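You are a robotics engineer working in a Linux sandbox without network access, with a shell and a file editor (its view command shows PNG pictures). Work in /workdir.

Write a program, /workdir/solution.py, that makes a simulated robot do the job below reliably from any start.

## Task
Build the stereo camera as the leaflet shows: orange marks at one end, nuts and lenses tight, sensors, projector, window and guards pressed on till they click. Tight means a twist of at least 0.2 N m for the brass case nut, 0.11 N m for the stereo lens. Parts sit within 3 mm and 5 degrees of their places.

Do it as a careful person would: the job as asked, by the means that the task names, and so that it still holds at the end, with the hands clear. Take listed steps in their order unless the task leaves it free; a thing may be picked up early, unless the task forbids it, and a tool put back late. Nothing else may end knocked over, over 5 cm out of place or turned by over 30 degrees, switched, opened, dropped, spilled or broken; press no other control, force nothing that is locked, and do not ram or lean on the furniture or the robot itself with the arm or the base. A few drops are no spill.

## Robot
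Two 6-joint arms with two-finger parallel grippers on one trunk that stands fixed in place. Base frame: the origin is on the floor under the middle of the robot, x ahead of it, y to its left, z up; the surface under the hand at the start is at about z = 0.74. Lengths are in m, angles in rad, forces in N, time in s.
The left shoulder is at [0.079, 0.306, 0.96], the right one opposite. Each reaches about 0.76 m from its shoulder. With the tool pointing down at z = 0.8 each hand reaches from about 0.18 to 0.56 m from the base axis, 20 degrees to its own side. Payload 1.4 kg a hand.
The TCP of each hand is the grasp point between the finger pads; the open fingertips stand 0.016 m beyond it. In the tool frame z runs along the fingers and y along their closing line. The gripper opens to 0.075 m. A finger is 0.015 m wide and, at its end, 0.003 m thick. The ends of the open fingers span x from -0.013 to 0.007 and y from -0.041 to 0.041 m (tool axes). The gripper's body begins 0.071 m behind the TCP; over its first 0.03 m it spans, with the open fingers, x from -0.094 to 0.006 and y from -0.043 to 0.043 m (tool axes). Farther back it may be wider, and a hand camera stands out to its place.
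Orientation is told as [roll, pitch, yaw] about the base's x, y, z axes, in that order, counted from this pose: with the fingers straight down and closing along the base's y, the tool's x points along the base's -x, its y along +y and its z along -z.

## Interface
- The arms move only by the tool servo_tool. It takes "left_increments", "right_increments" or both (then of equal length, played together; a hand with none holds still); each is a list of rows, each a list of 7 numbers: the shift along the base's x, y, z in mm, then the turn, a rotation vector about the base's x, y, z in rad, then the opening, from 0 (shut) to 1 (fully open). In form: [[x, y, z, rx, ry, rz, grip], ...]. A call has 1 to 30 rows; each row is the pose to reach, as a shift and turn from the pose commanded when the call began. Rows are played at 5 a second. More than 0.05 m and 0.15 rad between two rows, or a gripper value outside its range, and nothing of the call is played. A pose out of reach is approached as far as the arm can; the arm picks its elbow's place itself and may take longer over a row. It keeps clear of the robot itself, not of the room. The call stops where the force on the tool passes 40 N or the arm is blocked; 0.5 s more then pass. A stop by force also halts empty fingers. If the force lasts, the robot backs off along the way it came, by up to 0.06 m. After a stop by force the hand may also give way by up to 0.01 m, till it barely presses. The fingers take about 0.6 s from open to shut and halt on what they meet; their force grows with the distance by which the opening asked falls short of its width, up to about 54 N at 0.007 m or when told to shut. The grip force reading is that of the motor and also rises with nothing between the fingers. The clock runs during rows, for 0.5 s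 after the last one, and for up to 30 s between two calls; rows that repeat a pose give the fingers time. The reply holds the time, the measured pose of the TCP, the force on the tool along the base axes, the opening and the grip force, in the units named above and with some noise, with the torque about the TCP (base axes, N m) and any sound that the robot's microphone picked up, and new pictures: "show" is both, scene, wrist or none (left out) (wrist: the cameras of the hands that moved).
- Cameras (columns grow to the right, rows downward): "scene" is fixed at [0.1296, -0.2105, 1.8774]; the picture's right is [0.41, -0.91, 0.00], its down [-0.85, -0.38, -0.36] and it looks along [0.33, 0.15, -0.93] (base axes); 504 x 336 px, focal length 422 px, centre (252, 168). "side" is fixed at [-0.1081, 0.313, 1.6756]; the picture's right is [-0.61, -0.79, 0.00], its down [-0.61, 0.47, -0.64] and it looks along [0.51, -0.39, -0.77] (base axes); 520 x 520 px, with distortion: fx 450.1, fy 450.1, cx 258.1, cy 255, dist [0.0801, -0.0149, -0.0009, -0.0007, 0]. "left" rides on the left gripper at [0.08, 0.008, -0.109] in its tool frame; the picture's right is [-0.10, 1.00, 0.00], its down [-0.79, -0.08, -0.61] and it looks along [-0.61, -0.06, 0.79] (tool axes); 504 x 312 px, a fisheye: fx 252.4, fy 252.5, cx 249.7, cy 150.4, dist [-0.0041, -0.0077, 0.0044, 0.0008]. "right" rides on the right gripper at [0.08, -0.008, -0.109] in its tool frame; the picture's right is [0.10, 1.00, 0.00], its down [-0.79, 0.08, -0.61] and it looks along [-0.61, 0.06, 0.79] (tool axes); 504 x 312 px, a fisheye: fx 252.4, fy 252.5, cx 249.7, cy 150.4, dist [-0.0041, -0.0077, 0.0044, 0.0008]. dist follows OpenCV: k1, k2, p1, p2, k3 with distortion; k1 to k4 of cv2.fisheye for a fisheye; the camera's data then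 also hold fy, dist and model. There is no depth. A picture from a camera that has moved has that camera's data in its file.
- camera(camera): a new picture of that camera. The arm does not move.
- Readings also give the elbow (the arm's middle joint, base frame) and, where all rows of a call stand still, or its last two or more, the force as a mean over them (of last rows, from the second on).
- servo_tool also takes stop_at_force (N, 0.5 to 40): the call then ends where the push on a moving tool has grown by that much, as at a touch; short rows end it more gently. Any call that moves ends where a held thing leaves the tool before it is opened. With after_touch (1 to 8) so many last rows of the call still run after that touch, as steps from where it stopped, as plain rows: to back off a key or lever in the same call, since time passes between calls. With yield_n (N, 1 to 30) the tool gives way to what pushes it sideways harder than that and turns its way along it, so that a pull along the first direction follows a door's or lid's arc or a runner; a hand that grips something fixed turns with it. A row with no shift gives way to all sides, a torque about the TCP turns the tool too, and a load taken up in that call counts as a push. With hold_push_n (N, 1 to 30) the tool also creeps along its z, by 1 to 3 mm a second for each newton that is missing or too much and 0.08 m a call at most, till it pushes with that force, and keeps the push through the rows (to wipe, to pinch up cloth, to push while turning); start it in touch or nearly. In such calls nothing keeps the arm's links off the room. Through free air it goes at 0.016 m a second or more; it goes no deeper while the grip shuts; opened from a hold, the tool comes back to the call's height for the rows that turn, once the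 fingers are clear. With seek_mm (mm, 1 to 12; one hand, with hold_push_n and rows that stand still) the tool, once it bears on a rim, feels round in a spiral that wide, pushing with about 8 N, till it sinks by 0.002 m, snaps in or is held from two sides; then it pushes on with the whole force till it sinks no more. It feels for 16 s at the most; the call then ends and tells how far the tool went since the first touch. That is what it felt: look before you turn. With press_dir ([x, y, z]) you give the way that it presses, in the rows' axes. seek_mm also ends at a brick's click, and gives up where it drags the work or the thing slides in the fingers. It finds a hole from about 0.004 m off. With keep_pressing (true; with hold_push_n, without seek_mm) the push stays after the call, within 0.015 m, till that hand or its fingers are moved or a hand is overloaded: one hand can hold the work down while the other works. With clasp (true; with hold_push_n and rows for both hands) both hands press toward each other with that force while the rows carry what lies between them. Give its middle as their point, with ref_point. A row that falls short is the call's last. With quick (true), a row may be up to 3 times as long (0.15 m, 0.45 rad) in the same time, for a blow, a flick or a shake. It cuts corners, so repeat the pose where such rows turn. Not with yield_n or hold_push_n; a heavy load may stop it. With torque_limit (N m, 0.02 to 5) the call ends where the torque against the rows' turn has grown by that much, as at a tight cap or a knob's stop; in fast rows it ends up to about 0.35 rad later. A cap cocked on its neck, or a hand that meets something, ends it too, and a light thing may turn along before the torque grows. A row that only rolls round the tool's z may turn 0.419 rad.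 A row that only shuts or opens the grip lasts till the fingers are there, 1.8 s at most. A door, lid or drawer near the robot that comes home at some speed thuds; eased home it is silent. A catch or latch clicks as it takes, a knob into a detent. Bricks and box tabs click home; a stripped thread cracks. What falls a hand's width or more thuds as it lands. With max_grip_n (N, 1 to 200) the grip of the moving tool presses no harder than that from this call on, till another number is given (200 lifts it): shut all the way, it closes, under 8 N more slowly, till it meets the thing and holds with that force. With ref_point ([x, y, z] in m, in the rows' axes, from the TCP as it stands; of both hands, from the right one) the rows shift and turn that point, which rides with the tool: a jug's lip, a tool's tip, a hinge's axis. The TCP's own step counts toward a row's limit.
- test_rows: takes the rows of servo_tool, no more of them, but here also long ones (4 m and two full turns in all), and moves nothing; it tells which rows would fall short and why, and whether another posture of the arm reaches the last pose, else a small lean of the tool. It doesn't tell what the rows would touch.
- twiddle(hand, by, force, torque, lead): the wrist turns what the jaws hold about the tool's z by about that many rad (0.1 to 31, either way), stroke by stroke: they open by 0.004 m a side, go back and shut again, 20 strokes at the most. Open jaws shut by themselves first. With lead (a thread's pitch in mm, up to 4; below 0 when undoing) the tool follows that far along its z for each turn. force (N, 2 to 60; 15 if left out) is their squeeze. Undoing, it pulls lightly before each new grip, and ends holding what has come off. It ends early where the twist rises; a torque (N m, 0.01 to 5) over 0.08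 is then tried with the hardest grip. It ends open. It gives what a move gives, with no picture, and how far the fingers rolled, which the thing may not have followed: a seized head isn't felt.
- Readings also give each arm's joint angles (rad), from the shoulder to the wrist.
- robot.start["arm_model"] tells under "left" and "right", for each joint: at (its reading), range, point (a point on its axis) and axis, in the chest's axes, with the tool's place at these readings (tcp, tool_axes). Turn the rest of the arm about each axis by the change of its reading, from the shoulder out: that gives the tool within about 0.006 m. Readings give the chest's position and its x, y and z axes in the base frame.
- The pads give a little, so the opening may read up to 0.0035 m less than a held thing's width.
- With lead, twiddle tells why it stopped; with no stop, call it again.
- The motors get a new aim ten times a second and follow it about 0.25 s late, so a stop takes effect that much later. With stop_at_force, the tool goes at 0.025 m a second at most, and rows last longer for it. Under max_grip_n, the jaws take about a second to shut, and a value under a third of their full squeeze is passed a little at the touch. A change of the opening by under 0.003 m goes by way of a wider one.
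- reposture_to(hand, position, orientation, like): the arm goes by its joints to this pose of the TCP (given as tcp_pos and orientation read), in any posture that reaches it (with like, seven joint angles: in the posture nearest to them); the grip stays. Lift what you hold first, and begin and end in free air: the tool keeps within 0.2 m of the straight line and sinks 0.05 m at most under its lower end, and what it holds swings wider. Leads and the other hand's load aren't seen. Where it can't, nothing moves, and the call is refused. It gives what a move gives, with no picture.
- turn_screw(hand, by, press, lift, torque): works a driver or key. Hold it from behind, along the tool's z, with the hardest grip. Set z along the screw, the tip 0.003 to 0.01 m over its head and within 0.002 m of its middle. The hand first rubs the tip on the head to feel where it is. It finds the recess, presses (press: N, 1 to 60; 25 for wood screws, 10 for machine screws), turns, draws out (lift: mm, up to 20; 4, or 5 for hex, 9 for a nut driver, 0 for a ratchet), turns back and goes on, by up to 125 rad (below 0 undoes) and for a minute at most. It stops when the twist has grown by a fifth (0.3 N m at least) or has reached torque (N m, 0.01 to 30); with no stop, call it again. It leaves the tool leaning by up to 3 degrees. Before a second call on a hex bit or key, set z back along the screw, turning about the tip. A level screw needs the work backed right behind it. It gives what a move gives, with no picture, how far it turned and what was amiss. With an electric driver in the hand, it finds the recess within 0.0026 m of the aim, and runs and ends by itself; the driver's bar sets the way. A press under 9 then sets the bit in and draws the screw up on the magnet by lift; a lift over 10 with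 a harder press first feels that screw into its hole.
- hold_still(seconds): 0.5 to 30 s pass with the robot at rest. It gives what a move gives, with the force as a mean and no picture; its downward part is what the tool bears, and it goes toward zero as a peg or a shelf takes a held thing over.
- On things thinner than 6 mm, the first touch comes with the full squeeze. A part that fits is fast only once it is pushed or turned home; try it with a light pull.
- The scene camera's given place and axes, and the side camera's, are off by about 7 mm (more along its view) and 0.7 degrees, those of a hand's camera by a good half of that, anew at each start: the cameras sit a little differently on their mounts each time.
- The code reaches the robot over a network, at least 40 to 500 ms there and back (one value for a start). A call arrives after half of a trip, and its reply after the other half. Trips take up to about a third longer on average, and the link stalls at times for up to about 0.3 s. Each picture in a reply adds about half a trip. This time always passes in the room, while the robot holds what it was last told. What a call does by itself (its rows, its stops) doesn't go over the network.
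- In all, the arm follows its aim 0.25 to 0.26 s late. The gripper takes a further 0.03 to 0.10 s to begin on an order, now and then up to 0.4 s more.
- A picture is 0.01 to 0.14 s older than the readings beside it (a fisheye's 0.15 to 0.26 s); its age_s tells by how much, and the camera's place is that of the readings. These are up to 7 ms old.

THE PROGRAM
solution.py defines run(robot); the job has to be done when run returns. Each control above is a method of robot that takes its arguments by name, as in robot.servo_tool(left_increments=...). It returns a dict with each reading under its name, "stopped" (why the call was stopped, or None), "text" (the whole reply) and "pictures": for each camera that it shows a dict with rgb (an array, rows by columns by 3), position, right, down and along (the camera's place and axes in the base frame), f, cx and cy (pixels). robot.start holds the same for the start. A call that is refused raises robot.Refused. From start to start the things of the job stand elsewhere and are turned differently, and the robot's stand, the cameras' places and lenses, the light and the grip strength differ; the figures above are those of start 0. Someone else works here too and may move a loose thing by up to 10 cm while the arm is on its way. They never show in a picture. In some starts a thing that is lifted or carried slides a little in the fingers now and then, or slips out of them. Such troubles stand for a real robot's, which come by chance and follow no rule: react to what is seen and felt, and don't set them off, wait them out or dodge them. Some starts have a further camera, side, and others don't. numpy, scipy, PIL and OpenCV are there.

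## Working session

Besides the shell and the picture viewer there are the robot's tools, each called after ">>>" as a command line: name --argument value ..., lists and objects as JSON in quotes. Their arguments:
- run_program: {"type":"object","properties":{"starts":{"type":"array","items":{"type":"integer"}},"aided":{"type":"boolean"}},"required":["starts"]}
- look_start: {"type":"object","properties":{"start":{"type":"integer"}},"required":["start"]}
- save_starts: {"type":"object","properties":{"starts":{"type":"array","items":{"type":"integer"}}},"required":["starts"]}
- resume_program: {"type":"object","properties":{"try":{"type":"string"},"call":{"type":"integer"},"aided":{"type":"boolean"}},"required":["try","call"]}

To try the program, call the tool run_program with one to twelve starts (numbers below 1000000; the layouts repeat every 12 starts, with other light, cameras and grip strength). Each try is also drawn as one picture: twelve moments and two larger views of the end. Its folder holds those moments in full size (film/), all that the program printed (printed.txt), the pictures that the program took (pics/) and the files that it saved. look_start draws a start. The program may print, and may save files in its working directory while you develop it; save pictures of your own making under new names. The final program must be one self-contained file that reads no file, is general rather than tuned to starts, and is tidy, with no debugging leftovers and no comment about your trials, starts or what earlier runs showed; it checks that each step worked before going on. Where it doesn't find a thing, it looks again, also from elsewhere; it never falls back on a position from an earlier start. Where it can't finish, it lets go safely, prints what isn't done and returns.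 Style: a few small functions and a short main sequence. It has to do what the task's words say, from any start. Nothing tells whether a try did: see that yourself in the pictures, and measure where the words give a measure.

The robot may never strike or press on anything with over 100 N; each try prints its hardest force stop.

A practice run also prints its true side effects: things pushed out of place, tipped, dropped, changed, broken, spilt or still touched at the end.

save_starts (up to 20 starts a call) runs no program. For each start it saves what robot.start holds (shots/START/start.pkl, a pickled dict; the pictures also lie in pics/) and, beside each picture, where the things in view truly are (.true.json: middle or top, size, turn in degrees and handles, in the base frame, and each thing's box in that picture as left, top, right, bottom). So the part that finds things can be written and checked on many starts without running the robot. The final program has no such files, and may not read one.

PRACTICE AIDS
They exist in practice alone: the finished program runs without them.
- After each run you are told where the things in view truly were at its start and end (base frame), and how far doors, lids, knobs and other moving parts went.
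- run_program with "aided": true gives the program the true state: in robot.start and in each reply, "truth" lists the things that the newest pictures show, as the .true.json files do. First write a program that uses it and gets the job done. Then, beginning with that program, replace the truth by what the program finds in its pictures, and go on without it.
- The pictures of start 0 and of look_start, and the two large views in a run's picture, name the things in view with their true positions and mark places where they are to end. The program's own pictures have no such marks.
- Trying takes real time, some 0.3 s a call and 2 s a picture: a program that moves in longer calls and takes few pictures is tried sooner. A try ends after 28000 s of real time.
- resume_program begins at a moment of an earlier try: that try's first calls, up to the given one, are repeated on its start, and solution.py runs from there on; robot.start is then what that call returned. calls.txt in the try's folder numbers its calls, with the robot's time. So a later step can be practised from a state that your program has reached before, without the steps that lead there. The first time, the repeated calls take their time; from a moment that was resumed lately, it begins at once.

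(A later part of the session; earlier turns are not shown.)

>>> run_program --starts '[3600,3601,3602,3603,3604,3605,3606,3607,3608,3609,3610,3611]'

```text
start 3600: the program ran to its end; ended at 1691 s after 630 calls; force stops 0; side effects: none; picture: runs/038_start3600/film.png
truly, at the start (base frame, m): main circuit board middle [0.634, 0.242, 0.749], turned -1.0 degrees; white spacer middle [0.34, -0.154, 0.75], turned 134.0 degrees; white spacer middle [0.417, 0.153, 0.75], turned -113.0 degrees; camera shell middle [0.618, -0.437, 0.759], turned 75.0 degrees; image sensor middle [0.411, 0.037, 0.748], turned 41.0 degrees; image sensor middle [0.554, 0.083, 0.748], turned -38.0 degrees; pattern projector middle [0.341, 0.195, 0.75], turned 105.0 degrees; projector window middle [0.402, -0.128, 0.748], turned 25.0 degrees; brass case nut middle [0.341, 0.033, 0.747], turned 69.0 degrees; stereo lens middle [0.367, -0.316, 0.76], turned -112.0 degrees; lens guard middle [0.475, -0.303, 0.764], turned 128.0 degrees; brass case nut middle [0.463, 0.311, 0.747], turned -45.0 degrees; stereo lens middle [0.341, -0.409, 0.76], turned -41.0 degrees; lens guard middle [0.461, -0.445, 0.764], turned 92.0 degrees; camera back plate middle [0.475, -0.12, 0.773], turned -90.0 degrees
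truly, at the end (base frame, m): main circuit board middle [0.474, -0.121, 0.766], turned -90.0 degrees; white spacer middle [0.474, -0.004, 0.769], turned 149.0 degrees; white spacer middle [0.474, -0.237, 0.769], turned -157.0 degrees; camera shell middle [0.474, -0.121, 0.773], turned -90.0 degrees; image sensor middle [0.474, -0.059, 0.767], turned 89.0 degrees; image sensor middle [0.474, -0.183, 0.767], turned -88.0 degrees; pattern projector middle [0.474, -0.121, 0.768], turned 92.0 degrees; projector window middle [0.474, -0.121, 0.788], turned 38.0 degrees; brass case nut middle [0.474, -0.237, 0.791], turned 9.0 degrees; stereo lens middle [0.474, -0.059, 0.807], turned -64.0 degrees; lens guard middle [0.474, -0.059, 0.808], turned 150.0 degrees; brass case nut middle [0.475, -0.005, 0.791], turned -111.0 degrees; stereo lens middle [0.474, -0.183, 0.807], turned -9.0 degrees; lens guard middle [0.474, -0.183, 0.808], turned 130.0 degrees; camera back plate middle [0.474, -0.121, 0.773], turned -90.0 degrees

start 3601: the program ran to its end; ended at 1733 s after 752 calls; force stops 0; side effects: none; picture: runs/038_start3601/film.png
truly, at the start (base frame, m): main circuit board middle [0.639, 0.336, 0.749], turned -90.0 degrees; white spacer middle [0.412, 0.359, 0.75], turned -33.0 degrees; white spacer middle [0.566, 0.374, 0.75], turned 35.0 degrees; camera shell middle [0.665, -0.266, 0.759], turned 174.0 degrees; image sensor middle [0.403, 0.229, 0.748], turned -143.0 degrees; image sensor middle [0.409, 0.42, 0.748], turned -122.0 degrees; pattern projector middle [0.515, 0.467, 0.75], turned -67.0 degrees; projector window middle [0.377, -0.128, 0.748], turned -16.0 degrees; brass case nut middle [0.458, 0.337, 0.747], turned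 -83.0 degrees; stereo lens middle [0.389, -0.204, 0.76], turned 120.0 degrees; lens guard middle [0.513, -0.18, 0.764], turned 81.0 degrees; brass case nut middle [0.342, 0.459, 0.747], turned -96.0 degrees; stereo lens middle [0.352, -0.378, 0.76], turned 114.0 degrees; lens guard middle [0.465, -0.35, 0.764], turned -87.0 degrees
truly, at the end (base frame, m): main circuit board middle [0.524, 0.08, 0.766], turned -90.0 degrees; white spacer middle [0.524, -0.036, 0.769], turned -79.0 degrees; white spacer middle [0.524, 0.196, 0.769], turned 11.0 degrees; camera shell middle [0.525, 0.08, 0.773], turned -90.0 degrees; image sensor middle [0.524, 0.018, 0.767], turned 179.0 degrees; pattern projector middle [0.524, 0.08, 0.768], turned -180.0 degrees; projector window middle [0.525, 0.08, 0.788], turned 12.0 degrees; brass case nut middle [0.524, 0.196, 0.791], turned -124.0 degrees; stereo lens middle [0.524, 0.142, 0.807], turned 164.0 degrees; lens guard middle [0.524, 0.142, 0.808], turned 118.0 degrees; brass case nut middle [0.524, -0.036, 0.791], turned 165.0 degrees; stereo lens middle [0.525, 0.018, 0.807], turned 157.0 degrees; lens guard middle [0.525, 0.018, 0.808], turned -46.0 degrees

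start 3602: the program ran to its end; ended at 1911 s after 699 calls; force stops 0; side effects: none; picture: runs/038_start3602/film.png
truly, at the start (base frame, m): main circuit board middle [0.53, 0.014, 0.749], turned -88.0 degrees; white spacer middle [0.492, -0.148, 0.75], turned 49.0 degrees; white spacer middle [0.323, -0.032, 0.75], turned 9.0 degrees; camera shell middle [0.515, -0.408, 0.759], turned 63.0 degrees; image sensor middle [0.299, 0.037, 0.748], turned -78.0 degrees; image sensor middle [0.366, 0.13, 0.748], turned -13.0 degrees; pattern projector middle [0.37, 0.278, 0.75], turned 86.0 degrees; projector window middle [0.356, -0.359, 0.748], turned -89.0 degrees; brass case nut middle [0.217, 0.027, 0.747], turned 3.0 degrees; stereo lens middle [0.264, -0.452, 0.76], turned 134.0 degrees; lens guard middle [0.369, -0.433, 0.764], turned -58.0 degrees; brass case nut middle [0.219, 0.089, 0.747], turned 2.0 degrees; stereo lens middle [0.292, -0.548, 0.76], turned 68.0 degrees; lens guard middle [0.359, -0.539, 0.764], turned 82.0 degrees; camera back plate middle [0.425, -0.12, 0.773], turned -90.0 degrees
truly, at the end (base frame, m): main circuit board middle [0.424, -0.12, 0.766], turned -90.0 degrees; camera shell middle [0.424, -0.12, 0.773], turned -90.0 degrees; image sensor middle [0.424, -0.058, 0.767], turned 178.0 degrees; image sensor middle [0.424, -0.182, 0.767], turned -92.0 degrees; pattern projector middle [0.424, -0.12, 0.768], turned 2.0 degrees; projector window middle [0.424, -0.12, 0.788], turned -56.0 degrees; brass case nut middle [0.425, -0.004, 0.791], turned 27.0 degrees; stereo lens middle [0.424, -0.058, 0.807], turned -89.0 degrees; lens guard middle [0.424, -0.058, 0.808], turned 3.0 degrees; brass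 case nut middle [0.424, -0.236, 0.791], turned -103.0 degrees; stereo lens middle [0.424, -0.182, 0.807], turned 121.0 degrees; lens guard middle [0.424, -0.182, 0.808], turned 142.0 degrees; camera back plate middle [0.425, -0.12, 0.773], turned -90.0 degrees

start 3603: the program ran to its end; ended at 1447 s after 379 calls; force stops 0; side effects: none; picture: runs/038_start3603/film.png
truly, at the start (base frame, m): main circuit board middle [0.574, 0.387, 0.749], turned 156.0 degrees; white spacer middle [0.532, 0.075, 0.75], turned 84.0 degrees; white spacer middle [0.416, -0.107, 0.75], turned 35.0 degrees; camera shell middle [0.647, -0.18, 0.759], turned 92.0 degrees; image sensor middle [0.393, 0.136, 0.748], turned 74.0 degrees; image sensor middle [0.306, 0.177, 0.748], turned 127.0 degrees; pattern projector middle [0.358, 0.288, 0.75], turned 127.0 degrees; projector window middle [0.29, -0.189, 0.748], turned -59.0 degrees; brass case nut middle [0.265, 0.233, 0.747], turned 116.0 degrees; stereo lens middle [0.413, -0.208, 0.76], turned -176.0 degrees; lens guard middle [0.473, -0.314, 0.764], turned -140.0 degrees; brass case nut middle [0.407, 0.343, 0.747], turned -173.0 degrees; stereo lens middle [0.401, -0.509, 0.76], turned -95.0 degrees; lens guard middle [0.31, -0.409, 0.764], turned 45.0 degrees; camera back plate middle [0.475, -0.02, 0.773], turned -90.0 degrees
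truly, at the end (base frame, m): main circuit board middle [0.474, -0.02, 0.766], turned -90.0 degrees; white spacer middle [0.474, -0.135, 0.769], turned 43.0 degrees; white spacer middle [0.474, 0.097, 0.769], turned 6.0 degrees; camera shell middle [0.461, -0.309, 0.759], turned 75.0 degrees; image sensor middle [0.474, -0.082, 0.767], turned 0.0 degrees; image sensor middle [0.474, 0.042, 0.767], turned -180.0 degrees; pattern projector middle [0.474, -0.02, 0.768], turned 88.0 degrees; projector window middle [0.29, -0.189, 0.748], turned -59.0 degrees; brass case nut middle [0.265, 0.233, 0.747], turned 116.0 degrees; stereo lens middle [0.413, -0.208, 0.76], turned -176.0 degrees; lens guard middle [0.541, -0.34, 0.764], turned 175.0 degrees; brass case nut middle [0.407, 0.343, 0.747], turned -173.0 degrees; stereo lens middle [0.401, -0.509, 0.76], turned -95.0 degrees; lens guard middle [0.31, -0.409, 0.764], turned 45.0 degrees
Stopped, as no shell is to be seen. Not fitted: shell, nut, nut, lens, lens, window, guard, guard.

start 3604: the program ran to its end; ended at 1871 s after 656 calls; force stops 0; side effects: none; picture: runs/038_start3604/film.png
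truly, at the start (base frame, m): main circuit board middle [0.695, 0.331, 0.749], turned 85.0 degrees; white spacer middle [0.368, 0.073, 0.75], turned -157.0 degrees; white spacer middle [0.536, 0.309, 0.75], turned 9.0 degrees; camera shell middle [0.462, -0.411, 0.759], turned -7.0 degrees; image sensor middle [0.447, 0.316, 0.748], turned 16.0 degrees; image sensor middle [0.485, 0.369, 0.748], turned -175.0 degrees; pattern projector middle [0.416, 0.45, 0.75], turned 175.0 degrees; projector window middle [0.379, -0.065, 0.748], turned 27.0 degrees; brass case nut middle [0.384, 0.279, 0.747], turned -17.0 degrees; stereo lens middle [0.351, -0.184, 0.76], turned 136.0 degrees; lens guard middle [0.547, -0.16, 0.764], turned -29.0 degrees; brass case nut middle [0.333, 0.297, 0.747], turned -94.0 degrees; stereo lens middle [0.328, -0.249, 0.76], turned -134.0 degrees; lens guard middle [0.454, -0.161, 0.764], turned 148.0 degrees; camera back plate middle [0.525, 0.03, 0.773], turned -90.0 degrees
truly, at the end (base frame, m): main circuit board middle [0.524, 0.03, 0.766], turned -90.0 degrees; white spacer middle [0.524, -0.086, 0.769], turned 173.0 degrees; white spacer middle [0.525, 0.146, 0.769], turned -23.0 degrees; camera shell middle [0.525, 0.031, 0.773], turned -90.0 degrees; image sensor middle [0.524, -0.032, 0.767], turned 1.0 degrees; image sensor middle [0.525, 0.092, 0.767], turned 177.0 degrees; pattern projector middle [0.524, 0.03, 0.768], turned 92.0 degrees; projector window middle [0.525, 0.031, 0.788], turned 42.0 degrees; brass case nut middle [0.525, 0.146, 0.791], turned -58.0 degrees; stereo lens middle [0.525, 0.093, 0.807], turned 170.0 degrees; lens guard middle [0.525, -0.031, 0.808], turned -18.0 degrees; brass case nut middle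 [0.525, -0.086, 0.791], turned 169.0 degrees; stereo lens middle [0.525, -0.031, 0.807], turned -134.0 degrees; lens guard middle [0.525, 0.093, 0.808], turned 169.0 degrees

start 3605: the program ran to its end; ended at 1702 s after 650 calls; force stops 0; side effects: none; picture: runs/038_start3605/film.png
truly, at the start (base frame, m): main circuit board middle [0.652, 0.217, 0.749], turned 97.0 degrees; white spacer middle [0.461, -0.006, 0.75], turned 87.0 degrees; white spacer middle [0.452, -0.047, 0.75], turned -50.0 degrees; camera shell middle [0.631, -0.223, 0.759], turned 105.0 degrees; image sensor middle [0.418, 0.327, 0.748], turned 128.0 degrees; image sensor middle [0.379, 0.217, 0.748], turned 165.0 degrees; pattern projector middle [0.548, 0.415, 0.75], turned -28.0 degrees; projector window middle [0.37, -0.152, 0.748], turned -153.0 degrees; brass case nut middle [0.456, 0.224, 0.747], turned -141.0 degrees; stereo lens middle [0.401, -0.229, 0.76], turned -113.0 degrees; lens guard middle [0.468, -0.229, 0.764], turned -98.0 degrees; brass case nut middle [0.406, 0.374, 0.747], turned -180.0 degrees; stereo lens middle [0.359, -0.284, 0.76], turned -62.0 degrees; lens guard middle [0.457, -0.315, 0.764], turned -106.0 degrees; camera back plate middle [0.525, 0.03, 0.773], turned -90.0 degrees
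truly, at the end (base frame, m): main circuit board middle [0.525, 0.03, 0.766], turned -90.0 degrees; white spacer middle [0.524, -0.086, 0.769], turned 109.0 degrees; white spacer middle [0.526, 0.146, 0.769], turned -52.0 degrees; camera shell middle [0.525, 0.03, 0.773], turned -90.0 degrees; image sensor middle [0.524, -0.032, 0.767], turned 90.0 degrees; image sensor middle [0.525, 0.092, 0.767], turned 180.0 degrees; pattern projector middle [0.525, 0.03, 0.768], turned -88.0 degrees; projector window middle [0.525, 0.03, 0.788], turned -123.0 degrees; brass case nut middle [0.525, 0.146, 0.791], turned 179.0 degrees; stereo lens middle [0.525, 0.092, 0.807], turned -100.0 degrees; lens guard middle [0.524, -0.032, 0.808], turned -74.0 degrees; brass case nut middle [0.524, -0.086, 0.791], turned 98.0 degrees; stereo lens middle [0.524, -0.032, 0.807], turned -32.0 degrees; lens guard middle [0.525, 0.092, 0.808], turned -60.0 degrees

start 3606: the program ran to its end; ended at 1412 s after 616 calls; force stops 0; side effects: none; picture: runs/038_start3606/film.png
truly, at the start (base frame, m): main circuit board middle [0.609, 0.273, 0.749], turned -91.0 degrees; white spacer middle [0.433, 0.07, 0.75], turned -177.0 degrees; white spacer middle [0.461, 0.233, 0.75], turned 150.0 degrees; camera shell middle [0.57, -0.307, 0.759], turned 89.0 degrees; image sensor middle [0.457, 0.184, 0.748], turned -108.0 degrees; image sensor middle [0.476, 0.388, 0.748], turned -155.0 degrees; pattern projector middle [0.51, 0.457, 0.75], turned 84.0 degrees; projector window middle [0.373, -0.139, 0.748], turned -110.0 degrees; brass case nut middle [0.468, 0.121, 0.747], turned 92.0 degrees; stereo lens middle [0.394, -0.383, 0.76], turned 174.0 degrees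; lens guard middle [0.423, -0.288, 0.764], turned -117.0 degrees; brass case nut middle [0.326, 0.282, 0.747], turned -26.0 degrees; stereo lens middle [0.339, -0.366, 0.76], turned 137.0 degrees; lens guard middle [0.467, -0.39, 0.764], turned -82.0 degrees; camera back plate middle [0.525, -0.02, 0.773], turned -90.0 degrees
truly, at the end (base frame, m): main circuit board middle [0.524, -0.02, 0.766], turned -90.0 degrees; white spacer middle [0.525, 0.096, 0.769], turned -171.0 degrees; white spacer middle [0.524, -0.136, 0.769], turned 108.0 degrees; camera shell middle [0.525, -0.021, 0.773], turned -90.0 degrees; image sensor middle [0.524, 0.042, 0.767], turned -90.0 degrees; image sensor middle [0.524, -0.082, 0.767], turned -179.0 degrees; pattern projector middle [0.524, -0.02, 0.768], turned -2.0 degrees; projector window middle [0.525, -0.021, 0.788], turned -111.0 degrees; brass case nut middle [0.525, 0.096, 0.791], turned 57.0 degrees; stereo lens middle [0.525, 0.041, 0.807], turned -131.0 degrees; lens guard middle [0.525, -0.083, 0.808], turned -109.0 degrees; brass case nut middle [0.524, -0.136, 0.791], turned -100.0 degrees; stereo lens middle [0.525, -0.083, 0.807], turned -179.0 degrees; lens guard middle [0.525, 0.041, 0.808], turned -20.0 degrees

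start 3607: the program ran to its end; ended at 1593 s after 713 calls; force stops 0; side effects: none; picture: runs/038_start3607/film.png
truly, at the start (base frame, m): main circuit board middle [0.691, 0.04, 0.749], turned -104.0 degrees; white spacer middle [0.385, 0.367, 0.75], turned -57.0 degrees; white spacer middle [0.425, 0.143, 0.75], turned 144.0 degrees; camera shell middle [0.712, -0.324, 0.759], turned -82.0 degrees; image sensor middle [0.544, 0.205, 0.748], turned -127.0 degrees; image sensor middle [0.554, 0.34, 0.748], turned -131.0 degrees; pattern projector middle [0.504, 0.286, 0.75], turned 74.0 degrees; projector window middle [0.379, -0.06, 0.748], turned -11.0 degrees; brass case nut middle [0.413, 0.308, 0.747], turned -98.0 degrees; stereo lens middle [0.491, -0.204, 0.76], turned -171.0 degrees; lens guard middle [0.593, -0.261, 0.764], turned 129.0 degrees; brass case nut middle [0.535, 0.482, 0.747], turned 10.0 degrees; stereo lens middle [0.418, -0.227, 0.76], turned -24.0 degrees; lens guard middle [0.473, -0.321, 0.764], turned -97.0 degrees; camera back plate middle [0.575, 0.03, 0.773], turned -90.0 degrees
truly, at the end (base frame, m): main circuit board middle [0.574, 0.03, 0.766], turned -90.0 degrees; white spacer middle [0.575, -0.086, 0.769], turned -112.0 degrees; white spacer middle [0.574, 0.146, 0.769], turned 151.0 degrees; camera shell middle [0.574, 0.03, 0.773], turned -90.0 degrees; image sensor middle [0.574, -0.032, 0.767], turned -90.0 degrees; image sensor middle [0.574, 0.092, 0.767], turned 180.0 degrees; pattern projector middle [0.574, 0.03, 0.768], turned 0.0 degrees; projector window middle [0.574, 0.03, 0.788], turned 9.0 degrees; brass case nut middle [0.575, 0.146, 0.791], turned -142.0 degrees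; stereo lens middle [0.574, -0.032, 0.807], turned -157.0 degrees; lens guard middle [0.574, -0.032, 0.808], turned 149.0 degrees; brass case nut middle [0.574, -0.086, 0.791], turned -81.0 degrees; stereo lens middle [0.575, 0.092, 0.807], turned 10.0 degrees; lens guard middle [0.575, 0.092, 0.808], turned -53.0 degrees

start 3608: the program ran to its end; ended at 1751 s after 667 calls; force stops 0; side effects: none; picture: runs/038_start3608/film.png
truly, at the start (base frame, m): main circuit board middle [0.575, 0.051, 0.749], turned 83.0 degrees; white spacer middle [0.638, -0.064, 0.75], turned 101.0 degrees; white spacer middle [0.356, -0.027, 0.75], turned 99.0 degrees; camera shell middle [0.53, -0.454, 0.759], turned 180.0 degrees; image sensor middle [0.466, 0.099, 0.748], turned 138.0 degrees; image sensor middle [0.353, 0.122, 0.748], turned 55.0 degrees; pattern projector middle [0.554, 0.348, 0.75], turned -131.0 degrees; projector window middle [0.382, -0.194, 0.748], turned -17.0 degrees; brass case nut middle [0.413, 0.093, 0.747], turned 78.0 degrees; stereo lens middle [0.357, -0.372, 0.76], turned -158.0 degrees; lens guard middle [0.618, -0.382, 0.764], turned 6.0 degrees; brass case nut middle [0.376, 0.306, 0.747], turned -87.0 degrees; stereo lens middle [0.327, -0.498, 0.76], turned 43.0 degrees; lens guard middle [0.48, -0.529, 0.764], turned -124.0 degrees; camera back plate middle [0.475, -0.12, 0.773], turned -90.0 degrees
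truly, at the end (base frame, m): main circuit board middle [0.474, -0.12, 0.766], turned -90.0 degrees; white spacer middle [0.474, -0.236, 0.769], turned 68.0 degrees; white spacer middle [0.475, -0.004, 0.769], turned 112.0 degrees; camera shell middle [0.475, -0.12, 0.773], turned -90.0 degrees; image sensor middle [0.474, -0.182, 0.767], turned 88.0 degrees; image sensor middle [0.475, -0.058, 0.767], turned -1.0 degrees; pattern projector middle [0.474, -0.12, 0.768], turned 179.0 degrees; projector window middle [0.475, -0.12, 0.788], turned -10.0 degrees; brass case nut middle [0.475, -0.004, 0.791], turned 46.0 degrees; stereo lens middle [0.475, -0.058, 0.807], turned -110.0 degrees; lens guard middle [0.474, -0.182, 0.808], turned 45.0 degrees; brass case nut middle [0.474, -0.236, 0.791], turned 161.0 degrees; stereo lens middle [0.474, -0.182, 0.807], turned 93.0 degrees; lens guard middle [0.475, -0.058, 0.808], turned -63.0 degrees; camera back plate middle [0.475, -0.12, 0.773], turned -90.0 degrees

start 3609: the program ran to its end; ended at 1666 s after 648 calls; force stops 0; side effects: none; picture: runs/038_start3609/film.png
truly, at the start (base frame, m): main circuit board middle [0.529, 0.176, 0.749], turned -92.0 degrees; white spacer middle [0.551, -0.16, 0.75], turned 139.0 degrees; white spacer middle [0.718, 0.231, 0.75], turned 1.0 degrees; camera shell middle [0.596, -0.375, 0.759], turned -104.0 degrees; image sensor middle [0.32, -0.021, 0.748], turned -87.0 degrees; image sensor middle [0.389, 0.2, 0.748], turned 63.0 degrees; pattern projector middle [0.35, 0.296, 0.75], turned 40.0 degrees; projector window middle [0.364, -0.283, 0.748], turned -118.0 degrees; brass case nut middle [0.301, 0.223, 0.747], turned 110.0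 degrees; stereo lens middle [0.409, -0.335, 0.76], turned -11.0 degrees; lens guard middle [0.472, -0.297, 0.764], turned 127.0 degrees; brass case nut middle [0.34, 0.138, 0.747], turned -137.0 degrees; stereo lens middle [0.288, -0.543, 0.76], turned 29.0 degrees; lens guard middle [0.358, -0.472, 0.764], turned -84.0 degrees; camera back plate middle [0.475, -0.12, 0.773], turned -90.0 degrees
truly, at the end (base frame, m): main circuit board middle [0.474, -0.12, 0.766], turned -90.0 degrees; white spacer middle [0.475, -0.005, 0.769], turned 146.0 degrees; white spacer middle [0.475, -0.236, 0.769], turned -41.0 degrees; camera shell middle [0.474, -0.12, 0.773], turned -90.0 degrees; image sensor middle [0.475, -0.058, 0.767], turned -179.0 degrees; image sensor middle [0.474, -0.182, 0.767], turned -2.0 degrees; pattern projector middle [0.474, -0.12, 0.768], turned 1.0 degrees; projector window middle [0.474, -0.12, 0.788], turned -108.0 degrees; brass case nut middle [0.475, -0.237, 0.791], turned 28.0 degrees; stereo lens middle [0.475, -0.058, 0.807], turned 22.0 degrees; lens guard middle [0.474, -0.182, 0.808], turned -159.0 degrees; brass case nut middle [0.475, -0.005, 0.791], turned 179.0 degrees; stereo lens middle [0.474, -0.182, 0.807], turned 90.0 degrees; lens guard middle [0.475, -0.058, 0.808], turned -26.0 degrees; camera back plate middle [0.475, -0.121, 0.773], turned -90.0 degrees

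start 3610: the program ran to its end; ended at 1736 s after 602 calls; force stops 0; side effects: none; picture: runs/038_start3610/film.png
truly, at the start (base frame, m): main circuit board middle [0.642, 0.101, 0.749], turned 87.0 degrees; white spacer middle [0.35, -0.154, 0.75], turned -154.0 degrees; white spacer middle [0.365, 0.101, 0.75], turned -142.0 degrees; camera shell middle [0.582, -0.367, 0.759], turned -97.0 degrees; image sensor middle [0.457, 0.141, 0.748], turned 155.0 degrees; image sensor middle [0.415, 0.305, 0.748], turned -74.0 degrees; pattern projector middle [0.551, 0.436, 0.75], turned 101.0 degrees; projector window middle [0.361, -0.354, 0.748], turned -80.0 degrees; brass case nut middle [0.273, 0.159, 0.747], turned -142.0 degrees; stereo lens middle [0.336, -0.28, 0.76], turned -7.0 degrees; lens guard middle [0.437, -0.257, 0.764], turned -135.0 degrees; brass case nut middle [0.348, 0.39, 0.747], turned -30.0 degrees; stereo lens middle [0.271, -0.456, 0.76], turned 121.0 degrees; lens guard middle [0.392, -0.44, 0.764], turned 73.0 degrees; camera back plate middle [0.475, -0.07, 0.773], turned -90.0 degrees
truly, at the end (base frame, m): main circuit board middle [0.476, -0.07, 0.766], turned -90.0 degrees; white spacer middle [0.35, -0.154, 0.75], turned -154.0 degrees; white spacer middle [0.365, 0.101, 0.75], turned -142.0 degrees; camera shell middle [0.582, -0.367, 0.759], turned -97.0 degrees; image sensor middle [0.476, -0.008, 0.767], turned 180.0 degrees; image sensor middle [0.547, -0.05, 0.748], turned -165.0 degrees; pattern projector middle [0.551, 0.436, 0.75], turned 101.0 degrees; projector window middle [0.361, -0.354, 0.748], turned -80.0 degrees; brass case nut middle [0.273, 0.159, 0.747], turned -142.0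 degrees; stereo lens middle [0.336, -0.28, 0.76], turned -7.0 degrees; lens guard middle [0.437, -0.257, 0.764], turned -135.0 degrees; brass case nut middle [0.348, 0.39, 0.747], turned -30.0 degrees; stereo lens middle [0.271, -0.456, 0.76], turned 121.0 degrees; lens guard middle [0.392, -0.44, 0.764], turned 73.0 degrees; camera back plate middle [0.475, -0.07, 0.773], turned -90.0 degrees
Stopped, as no sensor is to be seen. Not fitted: sensor, sensor, projector, spacer, spacer, shell, nut, nut, lens, lens, window, guard, guard.

start 3611: the program ran to its end; ended at 1512 s after 614 calls; force stops 0; side effects: none; picture: runs/038_start3611/film.png
truly, at the start (base frame, m): main circuit board middle [0.702, 0.372, 0.749], turned -148.0 degrees; white spacer middle [0.595, 0.042, 0.75], turned -149.0 degrees; white spacer middle [0.47, 0.086, 0.75], turned 19.0 degrees; camera shell middle [0.696, -0.298, 0.759], turned 93.0 degrees; image sensor middle [0.43, 0.114, 0.748], turned -83.0 degrees; image sensor middle [0.538, 0.28, 0.748], turned 52.0 degrees; pattern projector middle [0.466, 0.363, 0.75], turned 19.0 degrees; projector window middle [0.452, -0.225, 0.748], turned -65.0 degrees; brass case nut middle [0.364, 0.195, 0.747], turned 55.0 degrees; stereo lens middle [0.384, -0.288, 0.76], turned -70.0 degrees; lens guard middle [0.59, -0.144, 0.764], turned 7.0 degrees; brass case nut middle [0.357, 0.398, 0.747], turned 44.0 degrees; stereo lens middle [0.452, -0.284, 0.76], turned 30.0 degrees; lens guard middle [0.535, -0.35, 0.764], turned 41.0 degrees; camera back plate middle [0.525, 0.03, 0.773], turned -90.0 degrees
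truly, at the end (base frame, m): main circuit board middle [0.525, 0.03, 0.766], turned -90.0 degrees; white spacer middle [0.525, -0.086, 0.769], turned 177.0 degrees; white spacer middle [0.525, 0.146, 0.769], turned -8.0 degrees; camera shell middle [0.524, 0.029, 0.773], turned -90.0 degrees; image sensor middle [0.525, 0.092, 0.767], turned -93.0 degrees; image sensor middle [0.525, -0.032, 0.767], turned 93.0 degrees; pattern projector middle [0.525, 0.03, 0.768], turned -89.0 degrees; projector window middle [0.524, 0.029, 0.788], turned -36.0 degrees; brass case nut middle [0.525, 0.146, 0.791], turned 29.0 degrees; stereo lens middle [0.524, -0.033, 0.807], turned -30.0 degrees; lens guard middle [0.524, 0.091, 0.808], turned 62.0 degrees; brass case nut middle [0.524, -0.086, 0.791], turned -39.0 degrees; stereo lens middle [0.524, 0.091, 0.807], turned 74.0 degrees; lens guard middle [0.524, -0.033, 0.808], turned 80.0 degrees
```

View /workdir/runs/038_start3603/film.png

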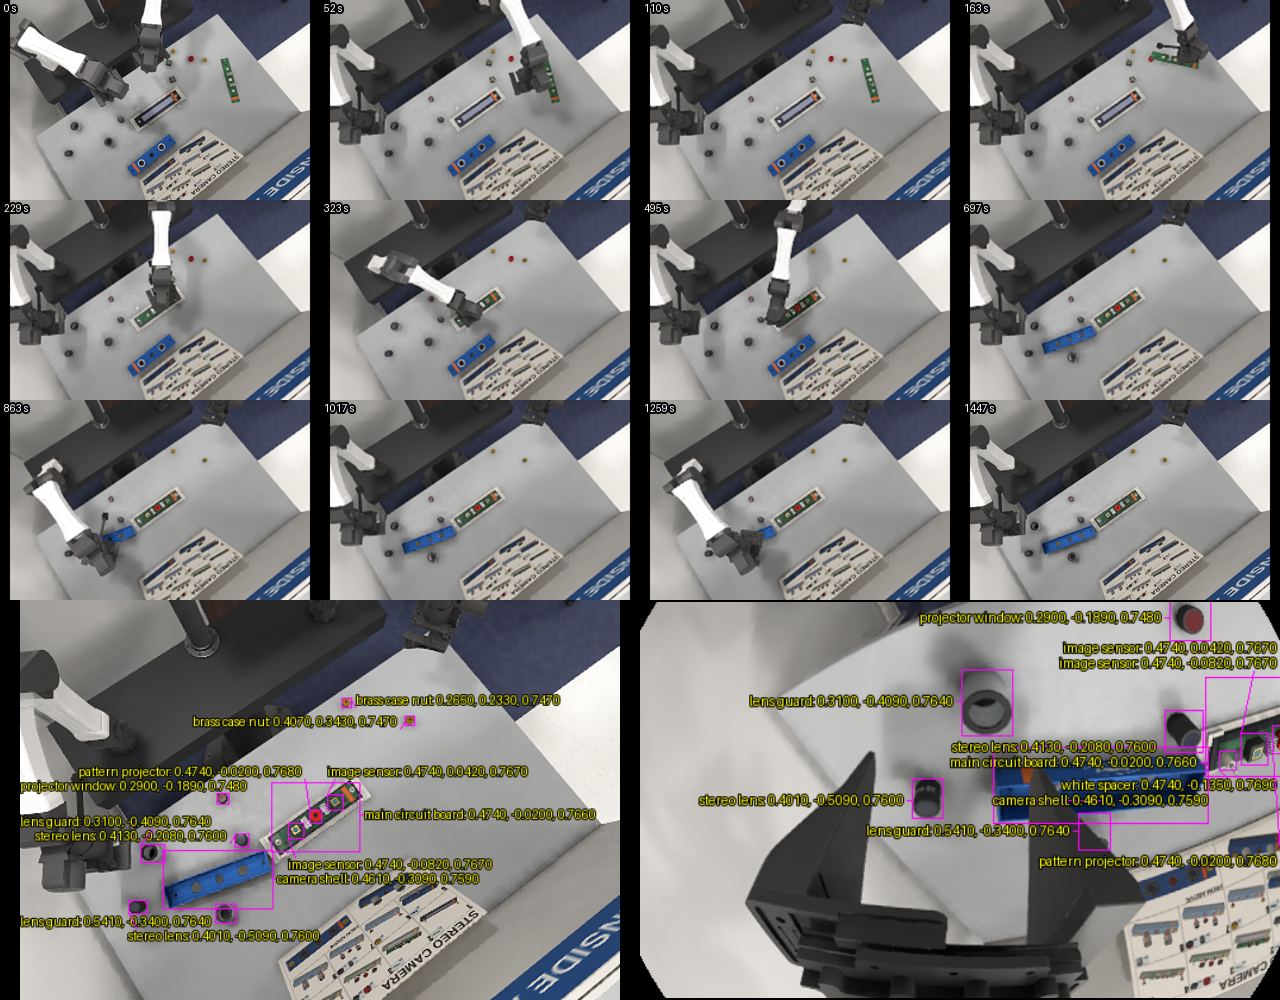

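View /workdir/runs/038_start3610/film.png

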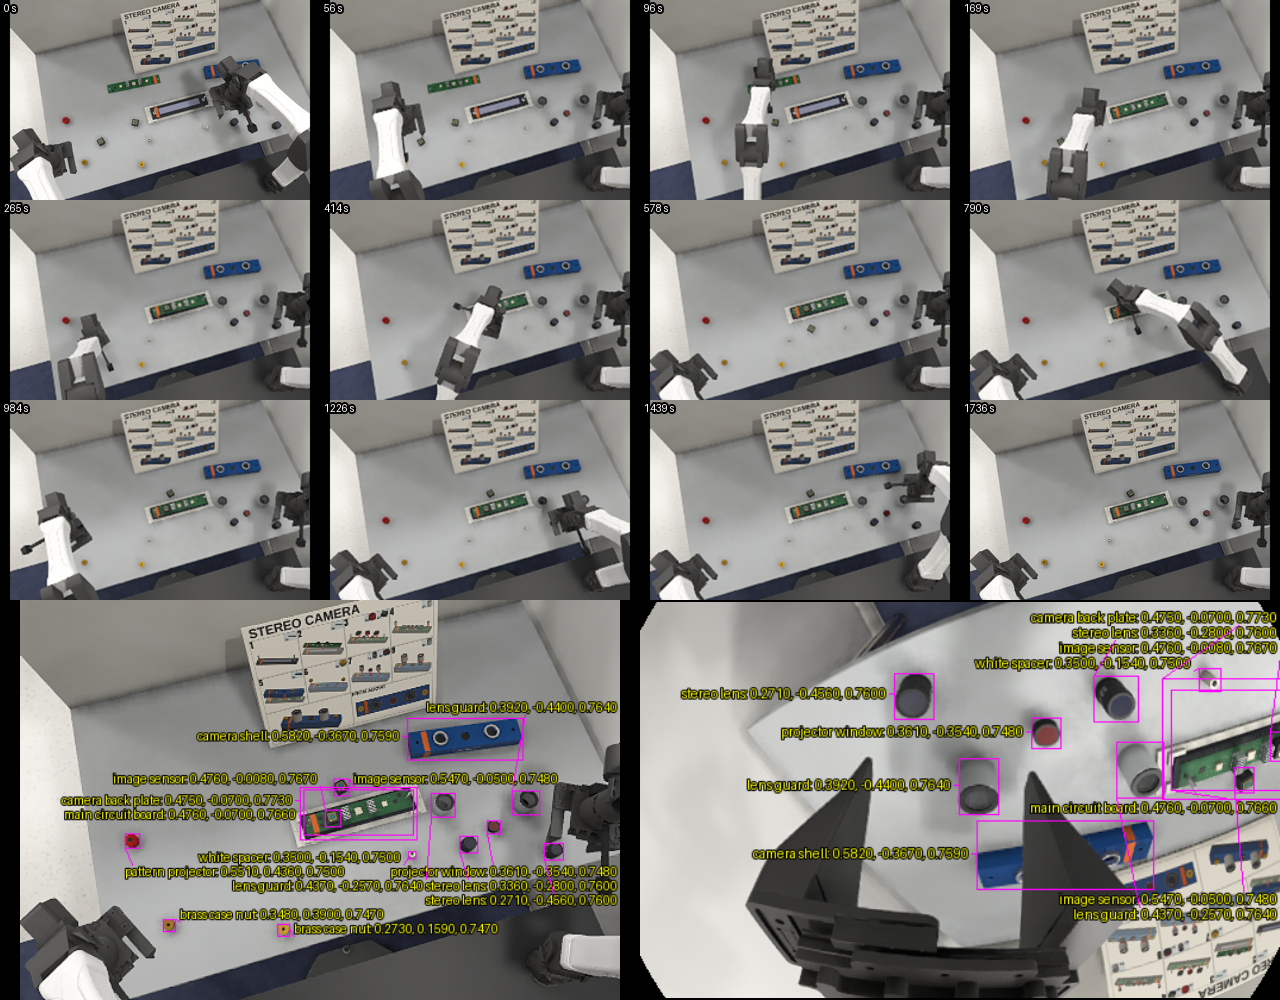

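```bash
cd /workdir && cat dev/src/g_cell.py
```

```text
# ---------------------------------------------------------------- the two arms at the table

COUNTS = {"plate": 1, "board": 1, "sensor": 2, "projector": 1, "spacer": 2, "shell": 1, "nut": 2, "lens": 2, "window": 1, "guard": 2}
# Stances of the left hand from which its camera sees its half of the table; the right hand's are mirrored.
VIEWS = np.array([
    [0.50, 0.20, 0.95, -0.4, 0.2], [0.45, 0.14, 0.92, 1.2, -0.15], [0.40, 0.30, 0.95, 0.0, 0.0], [0.40, 0.40, 0.95, -1.2, -0.15],
    [0.25, 0.30, 0.95, 0.0, -0.15], [0.40, 0.30, 0.95, 0.8, 0.0], [0.50, 0.30, 0.95, 0.8, 0.2], [0.50, 0.40, 0.98, 0.8, 0.3],
    [0.45, 0.07, 0.92, 1.2, -0.3], [0.50, 0.14, 0.95, -1.2, 0.3], [0.50, 0.30, 0.95, -0.8, 0.2], [0.45, 0.40, 0.92, -1.2, -0.15]])
# The same for the plate, counted from it.
PLATE_VIEWS = np.array([[-0.06, 0.06, 0.19, -0.2, 0.1], [-0.12, 0.1, 0.15, -0.6, 0.3], [-0.03, 0.03, 0.12, -0.2, 0.4]])
PARKED = np.array([0.26, 0.42, 0.92, 0.5, 0.1])
LEAFLET_GAP, LEAFLET_LEAN = 0.115, 0.4  # the leaflet leans back from at least this far behind the plate
TABLE_EDGE = 0.26  # the table reaches a little farther than this from the plate toward the robot
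BENCH = np.array([[-0.225, -0.48], [LEAFLET_GAP, 0.52]])  # the room for parts, from the plate


def mirrored(arm, stance):
    return pose_of(stance * np.array([1, SIDE[arm.hand], 1, SIDE[arm.hand], 1]))


def gently(rows):
    """The share of a way that is done after each row, where it is to be started and stopped gently."""
    count = np.arange(1, math.ceil(rows) + 3)
    pace = np.minimum(1, 0.35 * np.minimum(count, count[::-1]))
    return np.cumsum(pace) / pace.sum()


def paced(arm, stances, speed):
    """Tool poses along a line of stances, a row apart."""
    stances = np.vstack([np.linspace(a, b, 12) for a, b in zip(stances, stances[1:])])
    steps, bends = np.diff(stances, axis=0), np.diff(arm.joints_for(pose_of(stances))[:, 2])
    shifts, turns = np.linalg.norm(steps[:, :3], axis=1), np.linalg.norm(steps[:, 3:], axis=1)
    rows = np.max([5 * shifts, 1.8 * turns, 1.5 * np.abs(bends)], 0) / speed
    marks = np.r_[0, np.cumsum(rows + 1e-6)]
    return pose_of(np.stack([np.interp(gently(marks[-1]) * marks[-1], marks, column) for column in stances.T], -1))


def raised(arm, stance, level, bend=0.42):
    """The stance at this height or its own, tilted or drawn in toward the shoulder as far as that takes."""
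    stance = np.r_[stance[:2], max(stance[2], level), stance[3:]]
    inward = np.r_[shoulder(arm.hand)[:2] - stance[:2], 0, 0, 0]
    tries = stance + np.vstack([np.outer(np.arange(0, 0.5, 0.05), np.eye(5)[4]), np.outer(np.arange(0, 0.3, 0.01), inward)])
    return tries[np.argmax(ease(arm, pose_of(tries), bend) > 0)]


class Cell:
    """The arms, the things on the table and what is believed about them."""

    def __init__(self, robot):
        self.belief, self.things, self.picture = Belief(), [], None
        self.arms = [Arm(robot, self.belief, hand) for hand in SIDE]
        self.busy, self.fallen = self.arms[0], set()  # the arm that moved last, and the kinds of which one may have fallen over

    def the(self, kind):
        return next((thing for thing in self.things if thing.kind == kind), None)

    def loose(self, kind):
        return [thing for thing in self.things if thing.kind == kind and thing.parent is None]

    def small_parts(self):
        """The small things that rest on the table."""
        return [thing for thing in self.things
                if thing.parent is None and thing.kind not in LONG_KINDS and thing.middle[2] < TABLE_Z + thing.model.radius]

    def others(self, *left_out):
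        return [thing for thing in self.things if thing not in left_out]

    def forget(self, thing):
        if thing in self.things:
            self.things.remove(thing)
            self.belief.remove(thing)

    def add(self, kind, place, shift, turn):
        thing = Thing(self.belief, kind, None, place, on_table(shift, turn, place))
        self.things = sorted(self.things + [thing], key=lambda t: -t.model.radius)
        return thing

    def admit(self, sighting, match):
        thing = self.add(sighting.kind, slid(sighting.pose, match.picture.camera.pose @ match.T), 50, 300)
        believe(match, thing)
        return thing

    def look(self, arm, reach=0.25):
        """Updates the belief from the hand camera. Returns for each thing in view how well it shows."""
        self.picture, found = arm.picture(), {}
        self.picture.hide_fingers(arm.width)
        near = [thing for thing in self.things if np.linalg.norm(thing.position - arm.camera.position) < reach + thing.model.radius]
        for _ in range(2):
            for thing in near:
                if not found.get(thing):
                    found[thing] = recognise(self.picture, thing, self.things)
            standing = [found[thing] for thing in near if thing is not arm.held and found[thing] is not None]
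            if any(standing) or not standing:
                break
            arm.doubt()
        return found

    def scan_long(self, arm):
        """Looks, and also takes in long things that lie in new places."""
        found = self.look(arm, 0.56)
        for kind in LONG_KINDS:
            known = self.the(kind)
            if known is None or known.parent is None and found.get(known) == 0:
                view = TableView(self.picture)
                sighting = view.long_sighting(kind)
                match = view.confirm(sighting)
                if match and known and kind == "plate":
                    believe(match, known)
                    found = self.look(arm, 0.56)
                elif match:
                    self.forget(known)
                    found[self.admit(sighting, match)] = match.score
        return found

    def scan(self, arm):
        """The same for all things; small ones that have gone are forgotten."""
        found, view, taken = self.scan_long(arm), TableView(self.picture), []
        loose = [thing for thing in self.things if thing.parent is None and thing.kind not in LONG_KINDS and not thing.quarters]
        for thing in self.others(*loose):
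            if thing.parent is not None or thing.kind == "plate" or thing.quarters or found.get(thing):
                view.leave_out(thing.model, thing.pose)
        gone = {thing for thing in loose if found.get(thing) == 0 and view.share_shown(thing.model, thing.pose) == 1}
        for sighting in sorted(view.small_sightings(), key=lambda s: -s.quality):
            place = MODELS[sighting.kind].middle_at(sighting.pose)
            match = all(np.linalg.norm(place - other) > 0.022 for other in taken) and view.confirm(sighting)
            if match:
                taken.append(place)
                there = {thing for thing in loose if np.linalg.norm(thing.middle - place) < 0.022}
                same = {thing for thing in there if thing.kind == sighting.kind and found.get(thing) != 0}
                gone |= there - same
                if not same:
                    found[self.admit(sighting, match)] = match.score
        for thing in gone:
            self.forget(thing)
        return found

    def survey(self, enough, scan):
        """Goes over the table with both hand cameras, a few views at a time, until enough is found."""
        for first, arm in itertools.product(range(0, len(VIEWS), 4), self.arms):
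            for view in VIEWS[first:first + 4]:
                if enough():
                    return
                self.view_from(arm, mirrored(arm, view), scan)

    def view_from(self, arm, goal, scan):
        arm.opening = FULL_OPENING
        self.visit(arm, pose_of(raised(arm, stance_of(arm.hand, goal), 0, 0.7)))
        if not arm.calibrated:
            arm.calibrate_camera()
        return scan(arm)

    def vantages(self, spot):
        """Three poses of one hand from which it sees a spot, as near and as far apart as there is room for; or none."""
        turns, heights, tilts = np.array(list(itertools.product(np.arange(-1.4, 1.5, 0.2), (0.075, 0.1, 0.125), (0.2, 0.5)))).T
        above, points, choices = spot + np.outer(heights, UP), hand_points(FULL_OPENING), []
        for arm in self.arms:
            poses = tool_pose(above, bearing(arm.hand, spot) + turns, tilts) @ upright([0.04, 0, 0])
            x, _, z = carried(points, poses).T
            free = (ease(arm, poses, 0.6) > 0.5) & (clearance(points, poses, self.things) > 0.018) & (x < self.far_limit(z)).all(0)
            costs = np.abs(turns - np.c_[[-1.4, 1.4, 0]]) + 8 * heights + 0.3 * tilts + 100 * ~free
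            choices.append((costs.min(1).sum() + 0.1 * (arm is not self.busy), [(arm, poses[i]) for i in costs.argmin(1) if free[i]]))
        return min(choices, key=lambda choice: choice[0])[1]

    def inspect(self, spot):
        """Looks at a spot on the table from three sides, and takes in the small thing there, however it rests."""
        vantages, views = self.vantages(np.r_[spot[:2], TABLE_Z]), []
        if not vantages:
            return
        there = [thing for thing in self.small_parts() if math.dist(thing.middle[:2], spot[:2]) < 0.018]
        for arm, goal in vantages:
            self.view_from(arm, goal, self.scan_long)
            views.append(TableView(self.picture))
            for thing in self.others(*there):
                views[-1].leave_out(thing.model, thing.pose)
        for thing in there:
            self.forget(thing)
        quality, kind, place = identify(views, spot)
        if quality > 0.85 * LEAST_QUALITY[kind]:
            self.add(kind, place, 4, 120).inspected = True
            self.look(arm)

    def find(self, kind):
        """Makes sure of a loose part of this kind. If one may have fallen over, each spot that could be it is inspected."""
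        fallen, spots, done = kind in self.fallen - set(LONG_KINDS), [], []

        def search(arm):
            self.scan(arm)
            if fallen:
                view = TableView(self.picture)
                for thing in self.others(*self.small_parts()):
                    view.leave_out(thing.model, thing.pose)
                spots[:] = [MODELS[kind].middle_at(s.pose) for s in sorted(view.small_sightings([kind]), key=lambda s: -s.quality)
                            if s.kind == kind and s.quality > 0.3]

        def found():
            for thing in self.small_parts():
                if fallen and thing.kind == kind and not thing.inspected:
                    self.inspect(thing.middle)
            for spot in spots:
                on_bench = self.the("plate").position[0] - TABLE_EDGE < spot[0] < self.far_limit(0.8)
                if on_bench and not self.loose(kind) and all(math.dist(spot, other) > 0.02 for other in done):
                    done.append(spot)
                    self.inspect(spot)
            return self.loose(kind)

        self.survey(found, search)
        if not found():
            raise Trouble(f"no {kind} is to be seen")

    def locate(self, arm):
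        """Learns on the plate where the hand truly is, from scratch if the pictures don't bear out what is believed."""
        plate = self.the("plate")
        for _ in range(3):
            goals = (shifted(mirrored(arm, view), plate.position) for view in PLATE_VIEWS)
            shown = (self.view_from(arm, goal, self.scan_long).get(plate) for goal in goals)
            if all(itertools.islice(shown, 1, None)):
                return
            arm.unlearn()
        raise Trouble(f"the {arm.hand} hand's camera doesn't make out the base plate")

    def get_bearings(self):
        """Finds the plate, the two hands and then the parts."""
        for arm in sorted(self.arms, key=lambda arm: -SIDE[arm.hand] * arm.pose[1, 3]):
            arm.calibrate_camera()
            self.park(arm)
        self.survey(lambda: self.the("plate"), self.scan_long)
        if not self.the("plate"):
            raise Trouble("the base plate isn't to be seen")
        for arm in self.arms:
            self.locate(arm)
        self.survey(lambda: all(len(self.loose(kind)) >= count for kind, count in COUNTS.items()), self.scan)

    def far_limit(self, heights):
        """How far ahead of the robot something may be at these heights without nearing the leaflet."""
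        plate = self.the("plate")
        return (plate.position[0] if plate else 1) + LEAFLET_GAP + LEAFLET_LEAN * (heights - TABLE_Z)

    def free_places(self, thing, yaws, quarters=0, step=0.02):
        """Poses to set a thing down in, on the bench round the plate and clear of the other things."""
        low, high = self.the("plate").position[:2] + BENCH
        turned = [thing.model.resting(quarters, yaw) for yaw in np.radians(yaws)]
        lines = map(np.arange, low, high, [step] * 2)
        places = np.array([shifted(T, [x, y, TABLE_Z]) for x, y, T in itertools.product(*lines, turned)])
        corners = carried(np.c_[CORNERS * thing.model.extent, np.zeros(4)], places)[..., :2]
        places = places[((corners > low) & (corners < high)).all((1, 2))]
        places = places[clearance(thing.model.footprint, places, self.others(thing)) > 0.015]
        if not len(places):
            raise Trouble(f"there is no free place for the {thing.kind}")
        return places

    def route(self, arm, goal):
        """Stances that lead to a pose by the lowest way that is clear, going across only between the trunk and the leaflet."""
        start, end = stance_of(arm.hand, arm.pose), stance_of(arm.hand, goal)
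        load = apply(arm.held.local, arm.held.model.outline) if arm.held else FINGER[4:5]
        points, obstacles, routes = np.vstack([hand_points(arm.opening), load]), self.others(arm.held), []
        both = pose_of(np.array([start, end]))
        hanging = carried(load, both) - both[:, None, :3, 3]
        drop, sweep = -hanging[..., 2].min(), np.linalg.norm(hanging[..., :2], axis=2).max()
        needed = min(0.025 if sweep > 0.1 else 0.015, 0.8 * clearance(points, both, obstacles).min())
        for level, least_tilt, near_limit in itertools.product(np.arange(TABLE_Z + HOVER + drop, 1.0, 0.015), (-1, 0.2), (0, 0.33)):
            over = [raised(arm, stance, level) for stance in (start, end)]
            front = [np.r_[np.clip(x, near_limit, self.far_limit(z - drop) - sweep), y, z, yaw, max(tilt, least_tilt)]
                     for x, y, z, yaw, tilt in over]
            stances = [start, over[0], *(raised(arm, stance, 0) for stance in np.linspace(*front, 7)), over[1], end]
            poses = paced(arm, stances, 0.04)
            margin = min(clearance(points, poses, obstacles).min() - needed, (ease(arm, poses, 0.5).min() + 0.3) / 20)
            if margin >= 0:
                return stances
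            routes.append((margin, stances))
        return max(routes, key=lambda route: route[0])[1]

    def travel(self, arm, goal, **options):
        self.busy = arm
        for _ in range(3):
            if arm.adrift:
                arm.recover()
            arm.follow([*paced(arm, self.route(arm, goal), 0.12 if arm.held else 0.18)[:-1], goal], **options)
            if not arm.adrift and np.linalg.norm(arm.pose[:3, 3] - goal[:3, 3]) < 0.03:
                return
            arm.adrift = True
        raise Trouble(f"the {arm.hand} arm doesn't get where it should")

    def park(self, arm):
        if np.linalg.norm(arm.pose[:3, 3] - mirrored(arm, PARKED)[:3, 3]) > 0.04:
            self.travel(arm, mirrored(arm, PARKED), rest=1)

    def visit(self, arm, goal):
        """Brings the hand to rest at a pose for a picture, with the other arm out of its way."""
        for other in self.arms:
            if other is not arm:
                self.park(other)
        self.travel(arm, goal, rest=3, look=True)
```

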